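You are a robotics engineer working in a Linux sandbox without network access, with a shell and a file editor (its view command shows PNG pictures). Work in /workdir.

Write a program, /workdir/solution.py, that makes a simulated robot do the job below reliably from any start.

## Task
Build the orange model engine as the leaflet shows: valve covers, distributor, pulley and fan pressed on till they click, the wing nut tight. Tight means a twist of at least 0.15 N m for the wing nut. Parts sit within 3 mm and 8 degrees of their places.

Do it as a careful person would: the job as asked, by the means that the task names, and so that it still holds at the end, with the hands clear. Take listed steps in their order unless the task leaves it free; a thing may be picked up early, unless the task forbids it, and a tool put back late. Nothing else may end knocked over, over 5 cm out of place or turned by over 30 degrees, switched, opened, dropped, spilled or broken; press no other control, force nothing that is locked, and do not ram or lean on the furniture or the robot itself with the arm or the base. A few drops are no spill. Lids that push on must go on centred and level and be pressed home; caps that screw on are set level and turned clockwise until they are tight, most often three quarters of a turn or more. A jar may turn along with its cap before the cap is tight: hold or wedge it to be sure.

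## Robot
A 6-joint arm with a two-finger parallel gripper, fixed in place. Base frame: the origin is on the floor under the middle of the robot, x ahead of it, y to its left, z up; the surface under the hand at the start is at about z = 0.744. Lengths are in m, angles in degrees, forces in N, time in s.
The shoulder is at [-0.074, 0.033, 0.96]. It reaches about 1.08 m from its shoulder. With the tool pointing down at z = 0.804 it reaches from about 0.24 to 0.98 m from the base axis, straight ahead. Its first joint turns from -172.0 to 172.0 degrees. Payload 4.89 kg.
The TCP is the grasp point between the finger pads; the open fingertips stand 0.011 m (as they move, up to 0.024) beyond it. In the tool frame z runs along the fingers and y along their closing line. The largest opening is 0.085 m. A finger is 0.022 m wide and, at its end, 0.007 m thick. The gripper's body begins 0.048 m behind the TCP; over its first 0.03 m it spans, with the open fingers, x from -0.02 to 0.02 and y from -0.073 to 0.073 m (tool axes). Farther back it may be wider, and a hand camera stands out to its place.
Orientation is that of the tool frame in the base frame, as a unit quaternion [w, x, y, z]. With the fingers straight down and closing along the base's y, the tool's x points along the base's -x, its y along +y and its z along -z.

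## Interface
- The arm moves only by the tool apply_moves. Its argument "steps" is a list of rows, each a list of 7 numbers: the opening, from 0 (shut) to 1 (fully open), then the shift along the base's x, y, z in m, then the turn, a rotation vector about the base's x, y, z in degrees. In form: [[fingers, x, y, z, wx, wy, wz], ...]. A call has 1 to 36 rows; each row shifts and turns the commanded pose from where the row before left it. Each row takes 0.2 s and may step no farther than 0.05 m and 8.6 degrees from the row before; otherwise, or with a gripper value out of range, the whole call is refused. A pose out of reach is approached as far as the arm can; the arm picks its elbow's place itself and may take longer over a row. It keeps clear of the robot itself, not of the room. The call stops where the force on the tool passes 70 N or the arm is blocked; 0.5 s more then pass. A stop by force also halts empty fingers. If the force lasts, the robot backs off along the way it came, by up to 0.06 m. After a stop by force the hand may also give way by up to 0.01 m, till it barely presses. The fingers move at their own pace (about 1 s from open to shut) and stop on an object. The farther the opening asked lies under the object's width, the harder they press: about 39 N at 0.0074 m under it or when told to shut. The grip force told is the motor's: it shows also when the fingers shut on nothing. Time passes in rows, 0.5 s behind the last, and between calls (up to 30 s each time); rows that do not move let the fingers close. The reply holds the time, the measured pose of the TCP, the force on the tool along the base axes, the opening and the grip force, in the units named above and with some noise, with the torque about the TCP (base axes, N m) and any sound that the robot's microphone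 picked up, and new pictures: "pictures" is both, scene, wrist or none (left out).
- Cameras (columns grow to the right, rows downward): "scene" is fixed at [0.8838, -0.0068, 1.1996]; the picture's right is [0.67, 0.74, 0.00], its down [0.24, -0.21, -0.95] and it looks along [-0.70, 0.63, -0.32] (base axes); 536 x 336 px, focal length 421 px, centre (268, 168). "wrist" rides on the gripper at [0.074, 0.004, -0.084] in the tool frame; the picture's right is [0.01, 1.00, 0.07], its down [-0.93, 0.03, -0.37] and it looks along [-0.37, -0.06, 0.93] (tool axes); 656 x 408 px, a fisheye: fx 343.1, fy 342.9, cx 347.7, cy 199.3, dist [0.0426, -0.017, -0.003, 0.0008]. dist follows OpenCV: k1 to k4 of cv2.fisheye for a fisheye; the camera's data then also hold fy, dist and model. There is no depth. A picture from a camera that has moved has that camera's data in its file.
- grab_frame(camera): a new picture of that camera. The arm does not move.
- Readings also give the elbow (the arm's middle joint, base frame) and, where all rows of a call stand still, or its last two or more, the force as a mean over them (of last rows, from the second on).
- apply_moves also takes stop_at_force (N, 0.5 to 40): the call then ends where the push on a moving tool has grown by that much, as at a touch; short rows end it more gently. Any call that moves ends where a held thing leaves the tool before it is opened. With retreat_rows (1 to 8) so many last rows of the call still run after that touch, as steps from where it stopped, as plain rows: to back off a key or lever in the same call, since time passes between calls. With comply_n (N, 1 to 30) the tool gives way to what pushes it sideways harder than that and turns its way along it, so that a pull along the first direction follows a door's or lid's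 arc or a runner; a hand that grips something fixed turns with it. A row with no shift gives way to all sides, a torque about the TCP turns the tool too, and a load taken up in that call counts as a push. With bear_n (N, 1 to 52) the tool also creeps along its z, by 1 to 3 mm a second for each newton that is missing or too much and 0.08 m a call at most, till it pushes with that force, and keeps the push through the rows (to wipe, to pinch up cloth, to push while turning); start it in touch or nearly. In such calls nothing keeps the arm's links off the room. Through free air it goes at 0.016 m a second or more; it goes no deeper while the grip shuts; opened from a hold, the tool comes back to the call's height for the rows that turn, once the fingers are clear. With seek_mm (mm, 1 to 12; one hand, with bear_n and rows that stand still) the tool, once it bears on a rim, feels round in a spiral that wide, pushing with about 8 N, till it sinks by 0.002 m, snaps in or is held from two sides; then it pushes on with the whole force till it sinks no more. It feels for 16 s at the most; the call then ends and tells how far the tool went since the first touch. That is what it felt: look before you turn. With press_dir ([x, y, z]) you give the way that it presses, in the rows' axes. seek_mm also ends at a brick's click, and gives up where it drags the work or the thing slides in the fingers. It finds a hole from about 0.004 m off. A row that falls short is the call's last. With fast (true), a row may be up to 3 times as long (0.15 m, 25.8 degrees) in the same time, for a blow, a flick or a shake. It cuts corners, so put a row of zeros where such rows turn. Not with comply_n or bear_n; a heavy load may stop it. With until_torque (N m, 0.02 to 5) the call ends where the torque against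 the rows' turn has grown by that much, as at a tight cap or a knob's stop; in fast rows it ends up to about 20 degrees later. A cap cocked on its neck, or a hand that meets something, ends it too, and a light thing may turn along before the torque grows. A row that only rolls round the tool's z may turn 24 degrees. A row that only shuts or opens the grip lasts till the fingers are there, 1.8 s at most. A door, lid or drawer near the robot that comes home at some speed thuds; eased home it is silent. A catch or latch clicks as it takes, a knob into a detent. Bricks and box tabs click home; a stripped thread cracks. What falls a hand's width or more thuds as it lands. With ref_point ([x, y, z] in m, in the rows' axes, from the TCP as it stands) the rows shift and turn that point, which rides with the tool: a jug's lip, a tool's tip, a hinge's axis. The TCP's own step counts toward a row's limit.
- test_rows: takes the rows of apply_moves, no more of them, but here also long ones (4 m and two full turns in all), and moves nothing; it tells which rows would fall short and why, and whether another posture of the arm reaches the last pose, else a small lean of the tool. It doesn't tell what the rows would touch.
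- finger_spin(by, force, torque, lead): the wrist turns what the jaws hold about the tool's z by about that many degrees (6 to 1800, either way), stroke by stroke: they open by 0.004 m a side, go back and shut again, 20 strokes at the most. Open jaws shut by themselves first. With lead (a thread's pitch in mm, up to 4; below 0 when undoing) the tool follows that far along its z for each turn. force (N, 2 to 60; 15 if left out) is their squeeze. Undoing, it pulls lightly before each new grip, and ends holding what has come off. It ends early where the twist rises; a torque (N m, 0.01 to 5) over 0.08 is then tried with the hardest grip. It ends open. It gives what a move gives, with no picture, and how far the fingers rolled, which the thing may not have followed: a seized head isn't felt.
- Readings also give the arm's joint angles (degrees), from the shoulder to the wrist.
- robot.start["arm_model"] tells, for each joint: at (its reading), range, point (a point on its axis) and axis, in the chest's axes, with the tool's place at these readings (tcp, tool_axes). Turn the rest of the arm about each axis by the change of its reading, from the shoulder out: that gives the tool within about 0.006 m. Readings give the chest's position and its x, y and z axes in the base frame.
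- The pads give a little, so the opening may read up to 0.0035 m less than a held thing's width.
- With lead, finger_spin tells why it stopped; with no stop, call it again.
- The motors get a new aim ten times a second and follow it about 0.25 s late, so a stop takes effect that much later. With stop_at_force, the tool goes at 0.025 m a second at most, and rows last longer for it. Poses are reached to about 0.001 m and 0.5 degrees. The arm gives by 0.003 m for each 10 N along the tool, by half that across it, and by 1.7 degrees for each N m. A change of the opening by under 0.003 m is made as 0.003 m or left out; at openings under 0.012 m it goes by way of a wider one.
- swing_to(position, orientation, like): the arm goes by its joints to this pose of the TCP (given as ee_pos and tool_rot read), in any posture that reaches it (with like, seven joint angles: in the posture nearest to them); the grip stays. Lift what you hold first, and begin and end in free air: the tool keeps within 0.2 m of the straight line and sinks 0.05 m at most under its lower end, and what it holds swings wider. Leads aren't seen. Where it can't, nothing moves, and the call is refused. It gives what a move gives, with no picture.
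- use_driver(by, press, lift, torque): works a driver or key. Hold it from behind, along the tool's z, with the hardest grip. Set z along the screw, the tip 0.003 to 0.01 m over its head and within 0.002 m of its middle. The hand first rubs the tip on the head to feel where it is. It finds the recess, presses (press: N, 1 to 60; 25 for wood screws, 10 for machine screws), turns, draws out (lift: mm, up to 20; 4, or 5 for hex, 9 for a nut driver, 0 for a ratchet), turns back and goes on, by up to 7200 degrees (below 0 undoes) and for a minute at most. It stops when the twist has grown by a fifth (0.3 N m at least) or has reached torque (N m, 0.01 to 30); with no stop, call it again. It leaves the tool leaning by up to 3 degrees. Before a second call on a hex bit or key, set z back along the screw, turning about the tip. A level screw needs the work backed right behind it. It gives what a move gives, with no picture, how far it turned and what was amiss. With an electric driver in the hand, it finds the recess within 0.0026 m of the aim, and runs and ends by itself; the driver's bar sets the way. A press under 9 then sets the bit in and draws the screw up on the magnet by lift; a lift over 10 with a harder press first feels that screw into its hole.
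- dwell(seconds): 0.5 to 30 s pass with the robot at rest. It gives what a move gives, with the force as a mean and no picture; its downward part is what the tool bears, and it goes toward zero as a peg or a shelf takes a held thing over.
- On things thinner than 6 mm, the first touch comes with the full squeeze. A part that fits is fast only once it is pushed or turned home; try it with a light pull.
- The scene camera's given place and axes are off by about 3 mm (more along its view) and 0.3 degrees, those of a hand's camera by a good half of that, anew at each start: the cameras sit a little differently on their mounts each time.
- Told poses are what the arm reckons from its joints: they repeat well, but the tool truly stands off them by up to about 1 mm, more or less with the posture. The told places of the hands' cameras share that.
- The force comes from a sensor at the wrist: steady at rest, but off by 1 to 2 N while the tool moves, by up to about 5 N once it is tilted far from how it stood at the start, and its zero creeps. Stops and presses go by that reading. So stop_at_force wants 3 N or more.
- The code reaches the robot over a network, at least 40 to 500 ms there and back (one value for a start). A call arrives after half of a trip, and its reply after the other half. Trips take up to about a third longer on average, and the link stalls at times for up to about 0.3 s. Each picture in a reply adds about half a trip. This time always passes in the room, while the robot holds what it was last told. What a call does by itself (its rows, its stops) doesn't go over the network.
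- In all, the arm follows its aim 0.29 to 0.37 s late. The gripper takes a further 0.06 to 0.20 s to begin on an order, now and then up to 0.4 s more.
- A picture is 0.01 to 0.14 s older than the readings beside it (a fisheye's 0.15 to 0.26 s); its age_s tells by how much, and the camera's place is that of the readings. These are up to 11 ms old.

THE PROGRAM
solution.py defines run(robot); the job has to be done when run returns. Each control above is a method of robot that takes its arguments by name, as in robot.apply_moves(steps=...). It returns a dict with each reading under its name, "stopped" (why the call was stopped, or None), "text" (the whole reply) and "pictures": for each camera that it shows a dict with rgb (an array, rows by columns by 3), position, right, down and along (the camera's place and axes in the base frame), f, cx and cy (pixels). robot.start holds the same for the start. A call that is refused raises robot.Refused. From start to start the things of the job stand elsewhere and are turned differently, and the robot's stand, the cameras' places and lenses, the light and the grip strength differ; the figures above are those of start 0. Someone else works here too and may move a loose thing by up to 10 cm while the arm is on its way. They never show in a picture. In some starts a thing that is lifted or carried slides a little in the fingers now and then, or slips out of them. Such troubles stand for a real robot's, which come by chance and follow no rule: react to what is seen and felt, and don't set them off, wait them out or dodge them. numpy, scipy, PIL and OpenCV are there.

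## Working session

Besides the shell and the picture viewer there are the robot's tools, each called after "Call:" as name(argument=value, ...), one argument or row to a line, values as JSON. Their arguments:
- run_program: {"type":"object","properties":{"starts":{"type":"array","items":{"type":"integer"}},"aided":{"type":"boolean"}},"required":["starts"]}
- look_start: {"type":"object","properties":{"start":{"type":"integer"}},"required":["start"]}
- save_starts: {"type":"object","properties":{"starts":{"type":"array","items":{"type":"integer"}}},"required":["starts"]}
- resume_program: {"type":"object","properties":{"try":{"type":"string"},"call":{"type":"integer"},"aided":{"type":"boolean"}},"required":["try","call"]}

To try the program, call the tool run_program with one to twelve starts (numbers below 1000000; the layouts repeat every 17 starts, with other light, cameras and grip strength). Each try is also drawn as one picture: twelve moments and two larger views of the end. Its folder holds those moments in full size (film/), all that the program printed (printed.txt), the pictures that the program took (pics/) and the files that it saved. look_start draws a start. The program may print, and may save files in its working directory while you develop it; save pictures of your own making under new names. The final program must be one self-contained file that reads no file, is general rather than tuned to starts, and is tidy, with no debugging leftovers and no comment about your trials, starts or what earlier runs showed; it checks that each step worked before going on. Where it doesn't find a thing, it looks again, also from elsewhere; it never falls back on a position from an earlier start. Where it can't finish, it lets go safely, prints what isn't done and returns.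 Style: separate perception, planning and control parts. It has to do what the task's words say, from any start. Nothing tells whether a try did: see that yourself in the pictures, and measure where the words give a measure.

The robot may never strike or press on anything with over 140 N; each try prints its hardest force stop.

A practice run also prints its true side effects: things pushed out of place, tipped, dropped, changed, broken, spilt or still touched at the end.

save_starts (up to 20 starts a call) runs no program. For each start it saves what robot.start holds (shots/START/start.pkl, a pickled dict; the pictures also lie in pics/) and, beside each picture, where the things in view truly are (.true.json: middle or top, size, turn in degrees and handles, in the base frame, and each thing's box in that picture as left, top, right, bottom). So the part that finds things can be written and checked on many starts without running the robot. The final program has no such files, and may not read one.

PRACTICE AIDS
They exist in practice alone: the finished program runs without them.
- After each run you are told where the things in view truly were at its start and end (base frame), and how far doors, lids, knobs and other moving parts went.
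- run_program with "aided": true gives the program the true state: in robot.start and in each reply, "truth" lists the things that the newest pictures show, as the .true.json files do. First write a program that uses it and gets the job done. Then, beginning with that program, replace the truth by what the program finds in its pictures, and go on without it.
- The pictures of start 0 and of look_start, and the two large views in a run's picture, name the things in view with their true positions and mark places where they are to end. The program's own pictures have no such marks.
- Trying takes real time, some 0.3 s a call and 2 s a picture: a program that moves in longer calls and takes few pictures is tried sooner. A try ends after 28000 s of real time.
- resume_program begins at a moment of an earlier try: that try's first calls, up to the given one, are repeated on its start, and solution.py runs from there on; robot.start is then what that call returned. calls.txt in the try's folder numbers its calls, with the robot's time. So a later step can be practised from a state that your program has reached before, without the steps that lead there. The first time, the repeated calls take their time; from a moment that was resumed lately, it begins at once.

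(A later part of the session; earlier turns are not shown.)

```bash
cd /workdir && cat src/60_arm.py src/62_bench.py
```

```text
# ======================================================================================
# Control: the arm, and the steps of the job
# ======================================================================================

class Setback(Exception):
    """A step did not work."""


class Blocked(Setback):
    """The hand met something where nothing was known to be."""


class Failure(Exception):
    """The job cannot be finished."""


class Arm:
    """The robot's controls in terms of poses, with its newest readings."""

    GIVE = np.array([0.15, 0.15, 0.3]) * MM   # for each newton along the tool's axes

    def __init__(self, robot):
        self.robot = robot
        self.kinematics = Kinematics(robot.start)
        self.clicks = 0
        self.take(robot.start)
        self.grip = self.opening
        self.correction = np.eye(4)
        self.mounts = []

    def take(self, reply):
        w, x, y, z = reply['tool_rot']
        self.tool = pose(Rotation.from_quat([x, y, z, w]).as_matrix(), reply['ee_pos'])
        self.opening = reply['opening']
        self.force = np.array(reply.get('mean force', reply['wrist_force']), float)
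        self.torque = np.array(reply['wrist_torque'], float)
        self.gripping = reply['grasp_force'] > 8 and self.opening > 2 * MM
        self.clicks += any(sound in str(reply.get('heard')) for sound in ('snap', 'click'))
        self.reply = reply
        return reply

    @property
    def mount(self):
        """The camera's pose in the tool's frame."""
        rotation = Rotation.from_matrix([T[:3, :3] for T in self.mounts]).mean().as_matrix()
        return pose(rotation, np.mean([T[:3, 3] for T in self.mounts], 0)) @ self.correction

    def row(self, move=(0, 0, 0), rotvec=(0, 0, 0)):
        return [float(v) for v in (np.clip(self.grip / WIDEST, 0, 1), *move, *rotvec)]

    def rows(self, poses, step=0.035, swing=7.5):
        rows = []
        for a, b in zip([self.tool] + poses, poses):
            move, rotvec = b[:3, 3] - a[:3, 3], rotvec_between(a, b)
            count = int(max(np.linalg.norm(move) / step, np.linalg.norm(rotvec) / swing)) + 1
            rows += [self.row(move / count, rotvec / count)] * count
        return rows

    def send(self, rows, **options):
        """Runs the rows, and tells why they were stopped, if they were."""
        for first in range(0, len(rows), 36):
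            stopped = self.take(self.robot.apply_moves(steps=rows[first:first + 36], **options))['stopped']
            if stopped and 'left the tool' in stopped:
                raise Setback('it slipped out of the fingers')
            if stopped or 'out of reach' in self.reply['text']:
                return stopped or 'the arm fell short'
        return None

    def first_open(self, ways):
        """The first of the ways that the robot says it can follow, or None."""
        for legs in ways:
            poses = [T for leg in legs for T in leg]
            poses = poses[::-(len(poses) // 36 + 1)][::-1]
            steps = [self.row(b[:3, 3] - a[:3, 3], rotvec_between(a, b)) for a, b in zip([self.tool] + poses, poses)]
            if 'would fall short' not in self.robot.test_rows(steps=steps):
                return legs
        return None

    def follow(self, legs, step=0.035):
        """Moves through free air, and pauses at the end of each leg so as not to cut the corner."""
        stopped = self.send(self.rows([T for leg in legs for T in leg + leg[-1:]], step))
        if stopped:
            raise Blocked(stopped)

    def creep(self, goal, force=6, step=5 * MM):
        """Moves slowly, and tells whether a touch ended the move."""
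        return self.send(self.rows([goal], step, 3), stop_at_force=force) is not None

        self.grip = opening
        self.send([self.row()] * 2)

    def rest(self):
        """The force on the tool at rest."""
        self.send([self.row()] * 3)
        return self.force

    def push(self, direction, idle, force, depth):
        """Pushes step by step, giving way sideways, till something clicks or the force or the depth is reached."""
        clicks, start = self.clicks, self.tool[:3, 3]
        for _ in range(20):
            pushed = (idle - self.force) @ direction
            if self.clicks > clicks or pushed > force or (self.tool[:3, 3] - start) @ direction > depth:
                break
            aside = self.GIVE.min() * (self.force - idle + pushed * direction)
            self.send([self.row(2 * MM * direction + aside)] + [self.row()] * 3)
        note('push', mm((self.tool[:3, 3] - start) @ direction), round(pushed), self.clicks > clicks, self.force - idle + pushed * direction)  #DEV

    def ease(self, idle):
        """Gives way till nothing presses on the tool."""
        for _ in range(5):
            if np.linalg.norm(self.force - idle) < 3:
                break
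            self.send([self.row(self.tool[:3, :3] @ (self.GIVE * ((self.force - idle) @ self.tool[:3, :3])))] + [self.row()] * 3)

    def withdraw(self):
        """Opens the hand and raises it clear of the work."""
        self.set_grip(max(self.opening, min(self.opening + 0.012, WIDEST)))
        self.send(self.rows(self.kinematics.ascent(self.tool, 0.08)), stop_at_force=10)

    def look(self):
        """A picture from the hand's camera, taken at rest."""
        self.send([self.row()] * 2, pictures='wrist')
        return self.view(self.reply)

    def view(self, reply):
        view = View(reply['pictures']['wrist'], opening=self.opening)
        self.mounts.append(inverse(self.tool) @ view.T)
        view.T = view.T @ self.correction
        view.tool = self.tool = view.T @ inverse(self.mount)
        view.blockers = fingers(view.tool, self.opening)
        return view


class Part:
    """A part of the kit and where it was seen last; the body is None while its place is not known."""

    def __init__(self, step):
        self.step, self.kind = step, step.kind
        self.body = None
        self.missed_at = np.inf
        self.just_laid = self.mounted = self.fixed = False


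class Bench:
    """What is known of the things on the table, and the looks that keep it up to date."""

    TABLE = 0.744
    # Where the camera looks to and from, in the engine's frame, and how the hand is turned.
    SURVEY = [((-0.21, -0.02, 0), (-0.21, -0.05, 0.31), 90), ((-0.04, 0.06, 0.03), (-0.13, 0.08, 0.31), 20),
              ((-0.01, -0.02, 0.09), (-0.11, -0.14, 0.29), 45), ((0, -0.08, 0.04), (0, -0.17, 0.27), 90),
              ((0.01, -0.02, 0.09), (0.11, -0.14, 0.29), 135), ((0.04, 0.06, 0.03), (0.13, 0.08, 0.31), 160),
              ((0.18, 0, 0), (0.19, -0.04, 0.31), 90)]

    def __init__(self, arm):
        self.arm = arm
        self.parts = [Part(step) for step in STEPS]
        self.engine = self.leaflet = self.wrist = None
        self.views = []

    def bodies(self, without=None):
        return [self.engine] + [part.body for part in self.parts if part.body and part is not without]

    def space(self, without=None):
        """The room for the arm. It keeps out of the neighbouring work, which begins beside the mat."""
        loose = [part.body for part in self.parts if part.body and without in (None, part)]
        left = min([-0.3] + [apply(inverse(self.engine.T), middle(body))[0] - 0.045 for body in loose])
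        neighbours = Body(NEIGHBOURS, self.engine.T @ shift(left * X))
        return Space(self.arm.kinematics, self.wrist, self.engine.T[2, 3],
                     self.bodies(without) + [self.leaflet, neighbours])

    def seat(self, step, engine=None):
        engine = engine or self.engine
        return engine.T @ pose(step.seat[:3, :3], step.seat[:3, 3] * MM * engine.scale)

    def places(self):
        """Places on the mat where a part may be laid down."""
        return apply(self.engine.T, grid(0.02, 0.18 * X, 0.06 * Y) - 0.06 * Y)

    def travel(self, goal, load=None, grip=None):
        if grip is not None:
            self.arm.set_grip(grip)
        legs = self.arm.first_open(self.space().ways(self.arm.tool, goal, self.arm.opening, load))
        if legs is None:
            self.arm.kinematics.shun(goal)
            self.arm.creep(self.arm.kinematics.ascent(self.arm.tool, 0.03)[0])
            raise Setback('there is no free way')
        self.arm.follow(legs)

    def look_at(self, target, distance, yaw, direction=Z, clear=True):
        """A view of the target, or None where the camera cannot get one."""
        tool = viewpoint(self.space(), self.arm.mount, target, distance, yaw, self.arm.opening, direction, clear)
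        if tool is None:
            return None
        self.travel(tool)
        return self.arm.look()

    def find_engine(self):
        arm, start = self.arm, self.arm.robot.start
        spots = [spot_engine(view, self.TABLE) for view in (View(start['pictures']['scene']), arm.view(start))]
        self.wrist = wrist_shape(arm.mount)
        overhead = Space(arm.kinematics, self.wrist, self.TABLE + 0.27, [])
        sweep = [0.7 * turn((heading(arm.tool[:3, 3]) + a) * Z)[:3, 0] + self.TABLE * Z
                 for a in (0, -25, -50, -75, 25, 50)]
        for place in leaders(spots, 2) + sweep:
            outward = unit(place * [1, 1, 0])
            tool = aimed(arm.mount, place - 0.1 * outward + 0.43 * Z, place + 0.05 * Z, outward)
            legs = arm.first_open(overhead.ways(arm.tool, tool, arm.opening))
            if legs:
                arm.follow(legs)
                self.views = [arm.look()]
                support, engine = match_engine(self.views[0], place)
                if support > 0.48:
                    self.engine, self.leaflet = engine, Body(LEAFLET, engine.T @ shift((0.4, 0.11, 0)))
                    return
        raise Failure('the engine was not found')

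    def look_around(self, aside=0 * X):
        """Views of all that lies round the engine; aside shifts the camera from its usual places."""
        engine, views = self.engine.T, []
        self.arm.set_grip(WIDEST)
        for target, eye, yaw in self.SURVEY:
            line = apply(engine, eye + aside) - apply(engine, target)
            views.append(self.look_at(apply(engine, target), np.linalg.norm(line), heading(engine[:3, 0]) + yaw, line, False))
        return [view for view in views if view]

    def survey(self):
        """Measures the engine, the camera's true mount and the leaflet, and finds the parts."""
        self.views += self.look_around()
        told, slack = self.views[0].T, (20, 20, 20, 0, 0, 5)
        engine = fit(self.engine, self.views, slack, reaches=(8, 6, 4, 3), scale_slack=5)
        self.engine = fit(engine, self.views, slack, scale_slack=5, camera_slack=(2, 2, 3, 0.4, 0.4, 0.4))
        self.arm.correction = self.arm.correction @ inverse(told) @ self.views[0].T
        self.leaflet = find_leaflet(self.views, self.engine)
        self.take_stock(self.views)

    def take_stock(self, views):
        """Finds the loose parts that clearly lie as before or as usual, the large ones first."""
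        loose = {part: part.body for part in self.parts if not part.mounted}
        for part in loose:
            part.body = None
        for part in sorted(loose, key=lambda part: -np.ptp(part.kind.shape.bounds, axis=0).max()):
            found = self.search(part, views, part.kind.rests[:1], [loose[part]] if loose[part] else [])
            if found and found[0][0] > 0.26:
                part.body = found[0][1]
            note('stock', part.kind.name, [round(s, 2) for s, _ in found[:2]], body=part.body)  #DEV

    def search(self, part, views, rests, guesses=()):
        plan = Plan(views, self.engine.T, (-0.46, 0.32), (-0.21, 0.22), self.bodies(), [self.leaflet])
        return find_parts(part.kind, rests, plan, self.engine.scale, self.bodies(), guesses, 8)

    def inspect(self, part, guess):
        """Looks closely for a loose part near the guess, from above and from two sides. Tells whether it is there."""
        part.body, views = guess, []
        for leans, least in (((0,), 0.2), ((0.8, -0.8), 0.3)):
            place, axes = middle(part.body), part.body.T[:3, :3].T
            across = unit(axes[0 if abs(axes[2, 2]) > 0.9 else 2] * [1, 1, 0])
            if not part.kind.period and abs(axes[2, 2]) > 0.9 or not views:
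                across = np.cross(Z, unit(place * [1, 1, 0]))
            yaw = heading(place) + (heading(across) - heading(place)) % 180 - 90
            views += filter(None, (self.look_at(place, 0.17, yaw, Z + lean * across) for lean in leans))
            others, reach = self.bodies(part), both(0.12 if len(leans) == 1 else 0.065)
            frame = shift((*place[:2], self.engine.T[2, 3]))
            found = views and recognise(part.kind, Plan(views, frame, reach, reach, others, [self.leaflet]), others, part.body)
            part.body = found[0][1] if found and found[0][0] > least else None
            note('inspect', part.kind.name, len(views), [(round(s, 2), round(angle_between(b.T[:3, 2], Z))) for s, b in found[:1] + [x for x in found if angle_between(x[1].T[:3, 2], found[0][1].T[:3, 2]) > 30][:1]], body=found and found[0][1], view=views and views[-1])  #DEV
            if part.body is None:
                return False
        return True

    def locate(self, part):
        """Finds a loose part wherever it is now, and measures how it lies."""
        self.arm.set_grip(WIDEST)
        if part.body and self.inspect(part, part.body):
            return
        for aside in (0 * X, (-0.12, 0.02, 0.06), (0.06, -0.06, -0.05)):
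            around = self.look_around(np.array(aside))
            self.take_stock(around)
            part.body = None
            if any(self.inspect(part, guess) for guess in distinct(self.search(part, around, part.kind.rests), 3, 0.03)):
                return
        raise Failure(f'the {part.kind.name} was not found')

    def check_seat(self, part):
        """A part counts as mounted only if it is seen on its pegs; to be fixed without a click it has to be seen home."""
        home, others, views = Body(part.kind.shape, self.seat(part.step), self.engine.scale), self.bodies(part), []
        place, axis, front = middle(home), home.T[:3, 2], -self.engine.T[:3, 1]
        sides = [axis + 0.6 * Z + 0.8 * (front + side * np.cross(Z, front)) for side in (-1, 1)]
        part.body = home
        for side in [None] + sides:
            views += filter(None, [self.arm.look() if side is None else self.look_at(place, 0.17, heading(-side), side, False)])
            sure, body = find_on_seat(part.step, home, views, others)
            note('seated', part.kind.name, part.fixed, round(sure, 2), mm(apply(inverse(home.T), body.T[:3, 3])), np.round(rotvec_between(home.T, body.T), 1), body=body, view=views[-1])  #DEV
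            out = (body.T - home.T)[:3, 3] @ axis
            if sure > 0.35 and (out < 2 * MM or part.step.fixing == 'click'):
                break
        part.mounted = sure > 0.2
        part.fixed = part.fixed and part.mounted and (out < 3 * MM or part.step.fixing == 'click')
        twist = turn(heading((inverse(home.T) @ body.T)[:3, 0]) * Z)
        part.body = home.at(home.T @ twist @ shift(out * Z * (not part.fixed))) if part.mounted else None
```

```bash
cd /workdir && cat src/10_geometry.py src/20_shape.py src/22_models.py src/24_kinds.py
```

```text
import functools
import itertools
from typing import NamedTuple

import cv2
import numpy as np
from scipy import ndimage
from scipy.spatial import ConvexHull, cKDTree
from scipy.spatial.transform import Rotation

MM = 0.001
X, Y, Z = np.eye(3)


# ======================================================================================
# Geometry: poses are 4 x 4 matrices, lengths in m, angles in degrees
# ======================================================================================

def unit(v):
    v = np.asarray(v, float)
    return v / (np.linalg.norm(v, axis=-1, keepdims=True) + 1e-12)


def pose(rotation=np.eye(3), position=(0, 0, 0)):
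    T = np.eye(4)
    T[:3, :3], T[:3, 3] = rotation, position
    return T


def shift(v):
    return pose(position=v)


def turn(rotvec):
    return pose(Rotation.from_rotvec(rotvec, degrees=True).as_matrix())


def inverse(T):
    return pose(T[:3, :3].T, -T[:3, :3].T @ T[:3, 3])


def apply(T, points):
    return np.asarray(points, float) @ T[:3, :3].T + T[:3, 3]


def about(point, rotvec):
    """A turn about an axis through a point."""
    return shift(point) @ turn(rotvec) @ shift(-np.asarray(point, float))


def rotvec_between(A, B):
    return Rotation.from_matrix(B[:3, :3] @ A[:3, :3].T).as_rotvec(degrees=True)


def angle_between(a, b):
    return float(np.degrees(np.arccos(np.clip(unit(a) @ unit(b), -1, 1))))


def heading(v):
    return float(np.degrees(np.arctan2(v[1], v[0])))


# ======================================================================================
# Models: the kit and the hand, in mm at scale 1
# ======================================================================================

def both(a):
    return -a, a


def on_top(y, height):
    return shift((0, y, height))


def underneath(y):
    return shift(y * Y) @ turn(180 * Y)


class Shape:
    """A rigid thing, given in mm, as convex solids and the edges that a camera sees on them."""

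    def __init__(self, spacing=1.2):
        self.spacing = spacing
        self.solids = []                 # (planes, corners)
        self.barrels = []                # (frame, radius, heights)
        self.spots = []                  # (frame, radius, look)
        self.edges = np.zeros((0, 4, 3))  # point, tangent and the normals of the two faces

    def _add_edges(self, frame, points, *directions):
        rows = [apply(frame, points) * MM]
        rows += [np.broadcast_to(d, points.shape) @ frame[:3, :3].T for d in directions]
        self.edges = np.concatenate([self.edges, np.stack(rows, 1)])

    def _line(self, frame, a, b, normal, other_normal):
        count = int(np.linalg.norm(b - a) / self.spacing - 0.513)
        if count > 1:
            share = np.arange(1, count + 1)[:, None] / (count + 1)
            self._add_edges(frame, a + share * (b - a), unit(b - a), normal, other_normal)

    def _ring(self, frame, radius, z, normal, other_normal):
        count = max(10, int(2 * np.pi * radius / self.spacing))
        a = np.arange(count)[:, None] * 2 * np.pi / count
        out = np.cos(a) * X + np.sin(a) * Y
        self._add_edges(frame, radius * out + z * Z, np.cross(Z, out),
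                        normal[0] * out + normal[1] * Z, other_normal[0] * out + other_normal[1] * Z)

    def hull(self, corners, frame=np.eye(4), edges=True):
        corners = apply(frame, corners)
        planes = []
        for plane in ConvexHull(corners).equations:
            if all(plane[:3] @ known[:3] < 1 - 1e-8 for known in planes):
                planes.append(plane)
        planes = np.array(planes)
        self.solids.append((planes * [1, 1, 1, MM], corners * MM))
        if edges:
            lies_on = np.abs(corners @ planes[:, :3].T + planes[:, 3]) < 1e-6
            for i, j in itertools.combinations(range(len(corners)), 2):
                faces = planes[lies_on[i] & lies_on[j], :3]
                if len(faces) == 2:
                    self._line(np.eye(4), corners[i], corners[j], *faces)
        return self

    def box(self, xs, ys, zs, frame=np.eye(4), bevel=0.0, edges=True):
        corners = np.array(list(itertools.product(xs, ys, zs)), float)
        if bevel:
            inward = bevel * np.sign(corners.mean(0) - corners)
            corners = np.concatenate([corners + inward * (1 - axis) for axis in (X, Y, Z)])
        return self.hull(corners, frame, edges)

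    def prism(self, outline_xz, ys, frame=np.eye(4), edges=True):
        return self.hull([(x, y, z) for x, z in outline_xz for y in ys], frame, edges)

    def lathe(self, profile, frame=np.eye(4), edges=True):
        """A convex round solid; the profile lists (radius, z) from the bottom up."""
        angles = np.arange(20) * np.pi / 10
        self.hull([(r * np.cos(a), r * np.sin(a), z) for r, z in profile for a in angles], frame, False)
        if edges:
            pieces = list(zip(profile, profile[1:]))
            normals = [(0, -1)] + [unit((z1 - z0, r0 - r1)) for (r0, z0), (r1, z1) in pieces] + [(0, 1)]
            for k, (r, z) in enumerate(profile):
                self._ring(frame, r, z, normals[k], normals[k + 1])
            for (r0, z0), (r1, z1) in pieces:
                if r0 == r1:
                    heights = np.linspace(z0, z1, int((z1 - z0) / self.spacing + 1.513))[1:-1]
                    self.barrels.append((frame, r0, heights))
        return self

    def hole(self, radius, frame):
        """The rim of a round mark or hole in a face."""
        self._ring(frame, radius, 0, (0, 1), (0, 1))
        return self

    def bore(self, radius, y, height):
        return self.hole(radius, on_top(y, height)).hole(radius, underneath(y))

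    def spot(self, frame, radius, look):
        """A place that tells one face from another: it is 'marked', 'plain', 'lighter' or 'darker'."""
        self.spots.append((frame, radius, look))
        return self

    def patch(self, xs, ys, frame):
        """The rim of a flat rectangle of another colour."""
        corners = np.array([(xs[i], ys[j], 0) for i, j in ((0, 0), (1, 0), (1, 1), (0, 1))], float)
        for a, b in zip(corners, np.roll(corners, -1, 0)):
            self._line(frame, a, b, Z, Z)
        return self

    def corners(self):
        return np.concatenate([corners for _, corners in self.solids])

    def bounds(self):
        return self.corners().min(0), self.corners().max(0)

    def cloud(self):
        """Points strewn over the solids' edges and faces."""
        step, strewn = 2.5 * self.spacing * MM, []
        for _, corners in self.solids:
            for triangle in corners[ConvexHull(corners).simplices]:
                strewn += [np.linspace(a, b, int(np.linalg.norm(b - a) / step) + 2)
                           for a, b in itertools.combinations(triangle, 2)]
        points = np.concatenate([self.corners(), *strewn])
        return points[np.unique(np.round(points / min(step / 2, 3 * MM)), axis=0, return_index=True)[1]]

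    def distance(self, points):
        """A lower bound on how far each point lies outside the shape."""
        return np.min([(points @ planes[:, :3].T + planes[:, 3]).max(1) for planes, _ in self.solids], 0)

    def hides(self, points, eye, margin=-0.1 * MM):
        """Which lines from the points to the eye pass through the shape grown by the margin."""
        hidden = np.zeros(len(points), bool)
        for planes, _ in self.solids:
            near = points @ planes[:, :3].T + planes[:, 3] - margin
            far = planes[:, :3] @ eye + planes[:, 3] - margin
            crossing = near / (near - far + 1e-15)
            enter = np.where(near > 0, np.where(far > 0, 2, crossing), 0).max(1)
            leave = np.where((near <= 0) & (far > 0), crossing, 1).min(1)
            hidden |= enter < leave
        return hidden

    def seen_edges(self, eye):
        """Points and tangents of the edges seen from the eye, and which of them are outlines."""
        points, tangents = self.edges[:, 0], self.edges[:, 1]
        facing = np.einsum('nk,nfk->nf', unit(eye - points), self.edges[:, 2:])
        front = facing.max(1) > 0.02
        found = [(points[front], tangents[front], facing.min(1)[front] <= 0.02)]
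        for frame, radius, heights in self.barrels:
            local = apply(inverse(frame), eye / MM)
            distance = np.hypot(local[0], local[1])
            if distance > 1.5 * radius:
                for side in (-1, 1):
                    a = np.arctan2(local[1], local[0]) + side * np.arccos(radius / distance)
                    line = radius * (np.cos(a) * X + np.sin(a) * Y) + heights[:, None] * Z
                    found.append((apply(frame, line) * MM, np.tile(frame[:3, 2], (len(line), 1)),
                                  np.ones(len(line), bool)))
        points, tangents, outline = (np.concatenate(column) for column in zip(*found))
        seen = ~self.hides(points, eye)
        return points[seen], tangents[seen], outline[seen]


class Body:
    """A shape at a pose and a scale."""

    def __init__(self, shape, T, scale=1.0):
        self.shape, self.T, self.scale = shape, T, scale

    def at(self, T):
        return Body(self.shape, T, self.scale)

    def world(self, points):
        return apply(self.T, np.asarray(points, float) * self.scale)

    def local(self, points):
        return apply(inverse(self.T), points) / self.scale

    def distance(self, points):
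        return self.shape.distance(self.local(points)) * self.scale

    def within(self, points, reach):
        """The distances of an array of points, up to the reach."""
        points, (low, high) = self.local(points), self.shape.bounds
        near = ((points > low - reach) & (points < high + reach)).all(-1)
        distances = np.full(near.shape, reach)
        if near.any():
            distances[near] = np.minimum(self.shape.distance(points[near]) * self.scale, reach)
        return distances

    def hides(self, points, eye, margin):
        return self.shape.hides(self.local(points), self.local(eye), margin)


# The engine's frame lies on the mat under the block, with y toward its back and z up.
DECK = 104.0
STUD = shift((0, 8, 0))
STUD_TOP = 168.0
DISTRIBUTOR_SEAT = shift((0, -43, DECK))
BANKS = [turn(a * Z) @ shift((40.1, 0, 100)) @ turn(40 * Y) for a in (0, 180)]
CRANK = shift((0, -56.3, 56.2)) @ turn(90 * X)
PUMP = shift((0, -65.8, 88)) @ turn(90 * X)
LEAFLET_SLOPE = 62.0
WIDEST = 0.085


def engine_shape():
    shape = Shape(2.0).box(both(60), (-70, 64.8), (1, 7), bevel=1)
    for x, y in itertools.product(both(49.8), (-59.8, 55.1)):
        shape.hole(3.1, shift((x, y, 7.5)))
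    shape.prism([(side * x, z) for x, z in ((23, 46), (28, 70), (21, DECK)) for side in (-1, 1)], both(54))
    for bank in BANKS:
        shape.box(both(17), both(52), (-30, -0.1), bank, bevel=1.5).patch(both(11), both(46), bank)
    shape.lathe([(7.3, -13), (7.3, 0)], PUMP).lathe([(7.1, -4), (7.1, 0)], CRANK)
    for seat in (PUMP, CRANK, DISTRIBUTOR_SEAT):
        shape.lathe([(2.8, -1), (2.8, 8)], seat, edges=False)
    shape.lathe([(2.4, DECK - 1), (2.4, STUD_TOP)], STUD, edges=False)
    for side in (-1, 1):
        pipes = [(side * x, z) for x, z in ((40, 76), (50, 86), (72, 72), (72, 46), (58, 44))]
        shape.prism(pipes, (-42, 64), edges=False)
    return shape.box(both(22), both(50), (7, 46), edges=False)


def fingertip(opening):
    """How far the fingertips stand beyond the TCP: the fingers swing on links."""
    return np.sqrt((57.15 * MM) ** 2 - (opening / 2 - 5 * MM) ** 2) - 32.4 * MM


@functools.lru_cache(maxsize=None)
def finger_shapes(opening_mm):
    """The fingers' ends and their links, at this opening."""
    half, tip = opening_mm / 2, fingertip(opening_mm * MM) / MM
    crank = np.radians(39 - 0.54 * opening_mm)
    knuckles = [(30.6 + 31.7 * np.cos(crank), -83.5 + 31.7 * np.sin(crank)), (half + 25.5, tip - 51), (36, -86)]
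    outer = [(y + 6.5 * np.cos(a), z + 6.5 * np.sin(a)) for y, z in knuckles for a in np.arange(8) * np.pi / 4]
    inner = [(half + 1, tip - 39), (half + 14, tip - 39), (half + 14, tip - 49), (19, -80), (7, -80), (7, -70)]
    ends, links = Shape(1.2), Shape(2.5)
    for side in (np.eye(4), turn(180 * Z)):
        ends.box(both(11), (half, half + 7.5), (tip - 38, tip), side, edges=False)
        ends.box(both(9), (half + 6, half + 14), (tip - 40, tip - 3), side, edges=False)
        links.hull([(x, y, z) for x in both(14) for y, z in outer + inner[1:2]], side, edges=False)
        links.hull([(x, y, z) for x in both(19.5) for y, z in inner], side, edges=False)
    return ends, links


def fingers(tool, opening):
    return [Body(shape, tool) for shape in finger_shapes(round(opening / MM))]


def wrist_shape(mount):
    """The hand behind the fingers, with its camera on this mount."""
    camera = pose(mount[:3, :3], mount[:3, 3] / MM)
    x, _, z = apply(camera, -12 * Z)
    palm = [(side * y, z) for y, z in ((18, -52), (43, -80), (38, -100)) for side in (-1, 1)]
    shape = Shape(3.0).lathe([(38, -200), (38, -93)], edges=False)
    shape.hull([(x, y, z) for x in both(20) for y, z in palm], edges=False)
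    shape.prism([(35, -129), (35, -112), (x, z + 7), (x, z - 7)], both(12), edges=False)
    shape.box((-53, -33), both(18), (-116, -76), edges=False)
    return shape.box(both(13), both(13), (-26, 1), camera, edges=False)


def stand_shape():
    """The robot's own stand in the base frame: its platform, its column and its mast."""
    shape = Shape().box((-300, 100), both(240), (600, 800), edges=False)
    shape.lathe([(95, 700), (95, 930)], shift(60 * X), edges=False)
    return shape.lathe([(37, 700), (37, 1700)], shift((-90, -160, 0)), edges=False)


ENGINE = engine_shape()
STAND = stand_shape()
NEIGHBOURS = Shape(10.0).box((-500, 0), (-100, 130), (0, 100), edges=False)
LEAFLET = Shape(5.0).box((-1000, 0), (0, 305), (-10, 0), turn(LEAFLET_SLOPE * X), edges=False)


def manifold_shape():
    shape = Shape().box(both(17), both(36), (0, 16)).bore(2.8, 0, 16)
    for side in (-1, 1):
        shape.bore(2.4, 26 * side, 16).lathe([(2, 15), (2, 21)], shift(11 * side * Y))
        shape.spot(on_top(11 * side, 18), 3, 'marked').spot(underneath(11 * side), 3, 'plain')
    return shape


def distributor_shape():
    shape = Shape(0.9).lathe([(7.7, 0), (8.5, 0.8), (8.5, 11.2)]).lathe([(6, 11), (6, 21)]).hole(2.9, underneath(0))
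    shape.lathe([(8.3, 20), (9.5, 21.2), (9.5, 32.8), (8.3, 34)])
    return shape.lathe([(7.5, 33.5), (7.5, 37.5)], edges=False)


def cover_shape():
    shape = Shape(1.5).box(both(13), both(48), (0, 7)).box(both(12.5), both(47.4), (7, 16), bevel=3.1)
    for y in (-18, -6, 6, 18):
        shape.spot(on_top(y, 16.5), 5, 'marked').spot(underneath(y), 5, 'plain')
    shape.hole(2.8, underneath(-30)).hole(2.8, underneath(30))
    return shape.box(both(8.5), both(41), (15.5, 17), edges=False)


def pulley_shape():
    shape = Shape(0.9).lathe([(14.2, 0), (14.2, 14)])
    shape.hole(4, on_top(0, 15)).spot(on_top(0, 15), 2.5, 'lighter')
    return shape.hole(2.9, underneath(0)).spot(underneath(0), 2.2, 'darker')


def fan_shape():
    shape = Shape().lathe([(9, 0), (9, 25), (8, 26)]).spot(on_top(0, 26), 4, 'plain')
    for k in range(6):
        shape.box((6, 25.4), both(5.5), both(0.5), shift(13 * Z) @ turn(60 * k * Z) @ turn(20 * X))
    return shape.hole(2.9, underneath(0)).spot(underneath(0), 4, 'marked')


def carburetor_shape():
    shape = Shape(1.0).box(both(15), both(16), (0, 22)).bore(2.8, 0, 22)
    for side in (-1, 1):
        shape.bore(2.4, 11 * side, 22).box(both(12), (16 * side, 23 * side), (5, 19), bevel=2)
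        screw = shift((16.5 * side, 0, 8)) @ turn(90 * side * Y)
        shape.hole(3.5, screw).spot(screw, 2.2, 'lighter')
    return shape


def cleaner_shape():
    shape = Shape().lathe([(29, 14.5), (29, 17)]).lathe([(29, 0), (29, 2.5)]).bore(2.8, 0, 17)
    return shape.lathe([(27.5, 1), (27.5, 16)], edges=False)


def nut_shape():
    shape = Shape(0.7).lathe([(6.9, 0), (6.9, 6.9)]).bore(2.6, 0, 6.9)
    for side in (np.eye(4), turn(180 * Z)):
        shape.prism([(4, 1), (14.3, 7.8), (15.1, 14.8), (9, 14.7), (4, 6)], both(1.6), side)
    return shape


class Pinch(NamedTuple):
    """Two opposite faces of a part that the pads can hold; they close along the frame's y."""
    frame: np.ndarray
    width: float
    xs: tuple
    zs: tuple


class Kind(NamedTuple):
    """A kind of part. Its frame lies in the middle of the face that goes on first."""
    name: str
    shape: Shape
    tints: list          # colours, each with the solids that have it
    period: int          # the turn about z that leaves it the same; 0 if it is round
    rests: list          # the turns in which it can lie, the usual one first
    pinches: list        # the ways to hold it for mounting
    spares: list         # further ways to hold it, to lay it down anew
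    bare: float          # the fingers keep this far from its bottom while they mount it
    leans: tuple         # angles between the fingers and its axis, the best one first


class Step(NamedTuple):
    """A step of the leaflet."""
    kind: Kind
    seat: np.ndarray     # in the engine's frame, in mm; the part goes on against its z
    peg: float           # the length of the pegs or the stud that it slides onto
    fixing: str


def face_pinches(height, half_x, half_y):
    """The pinches across a part's bottom and top."""
    return [Pinch(shift(height / 2 * Z) @ turn(a * X), height, both(half_x), both(half_y)) for a in both(90)]


STEEL, CHROME, BLACK, YELLOW = ([(tint, slice(None))] for tint in ('steel', 'chrome', 'black', 'yellow'))
TWO_TONE = [('steel', slice(2)), ('blue', slice(2, None))]
UPRIGHT, UPSIDE_DOWN, ON_SIDE, ON_END = np.eye(4), turn(180 * Y), turn(90 * Y), turn(90 * X)
ALONG, ACROSS = np.eye(4), turn(90 * Z)
STRAIGHT = (0, 15, -15, 30, -30, 45, -45)
SLANTED = (45, 35, 25, 15, -45, -35, -25, -15)

MANIFOLD = Kind('intake manifold', manifold_shape(), STEEL, 180,
                [UPRIGHT, ON_END, ON_SIDE, turn(163 * Y), UPSIDE_DOWN],
                [Pinch(ACROSS, 34, both(36), (0, 16))],
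                [Pinch(ALONG, 72, both(16), (0, 16)), *face_pinches(16, 16, 36)],
                7.5, STRAIGHT)
DISTRIBUTOR = Kind('distributor', distributor_shape(), TWO_TONE, 0,
                   [turn(87 * Y), UPRIGHT, UPSIDE_DOWN],
                   [Pinch(ACROSS, 19, (0, 0), (21, 33))],
                   [Pinch(ACROSS, 17, (0, 0), (1, 11)), *face_pinches(34, 6, 6)],
                   10, (60, 70, -45, -60, 80, -75, -35))
COVER = Kind('valve cover', cover_shape(), BLACK, 180,
             [UPRIGHT, ON_END, ON_SIDE, UPSIDE_DOWN],
             [Pinch(ACROSS, 26, both(48), (0, 14))],
             face_pinches(16, 10, 44),
             3.0, STRAIGHT)
PULLEY = Kind('pulley', pulley_shape(), YELLOW, 0,
              [UPRIGHT, ON_SIDE, UPSIDE_DOWN],
              [Pinch(ACROSS, 30, (0, 0), (1, 13))],
              face_pinches(14, 10, 10),
              1.5, SLANTED)
FAN = Kind('fan', fan_shape(), YELLOW, 60,
           [UPRIGHT, turn(38 * X), turn(72 * X), turn(142 * X), UPSIDE_DOWN],
           [Pinch(turn(a * Z), 18, (0, 0), (16, 26)) for a in range(0, 60, 15)],
           [Pinch(turn(a * Z), 18, (0, 0), (0, 10)) for a in range(0, 60, 15)],
           16.5, SLANTED)
CARBURETOR = Kind('carburetor', carburetor_shape(), YELLOW, 180,
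                  [UPRIGHT, ON_SIDE, ON_END, UPSIDE_DOWN],
                  [Pinch(ACROSS, 30, both(16), (0, 22))],
                  [Pinch(ALONG, 46, both(10), (7, 17))],
                  6, STRAIGHT)
CLEANER = Kind('air cleaner', cleaner_shape(), CHROME, 0,
               [UPRIGHT, ON_SIDE],
               [Pinch(ACROSS, 58, (0, 0), (0, 17))],
               face_pinches(17, 20, 20),
               2.5, STRAIGHT)
NUT = Kind('wing nut', nut_shape(), YELLOW, 180,
           [UPRIGHT, turn(33 * X), turn(125 * X), ON_END, UPSIDE_DOWN],
           [Pinch(ALONG, 13.8, (0, 0), (0, 7))],
           [Pinch(ALONG, 3.2, both(14), (9, 15)), Pinch(ACROSS, 30, both(2), (7, 15))],
           1.5, (0,))

STEPS = [Step(MANIFOLD, STUD @ shift(DECK * Z), STUD_TOP - DECK, 'rest'),
         Step(DISTRIBUTOR, DISTRIBUTOR_SEAT, 8, 'click'),
         Step(COVER, BANKS[0], 5, 'click'),
         Step(COVER, BANKS[1], 5, 'click'),
         Step(PULLEY, CRANK, 8, 'click'),
         Step(FAN, PUMP, 8, 'click'),
         Step(CARBURETOR, STUD @ shift(120 * Z), STUD_TOP - 120, 'rest'),
         Step(CLEANER, STUD @ shift(142 * Z), STUD_TOP - 142, 'rest'),
         Step(NUT, STUD @ shift(159 * Z), STUD_TOP - 159, 'screw')]
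```

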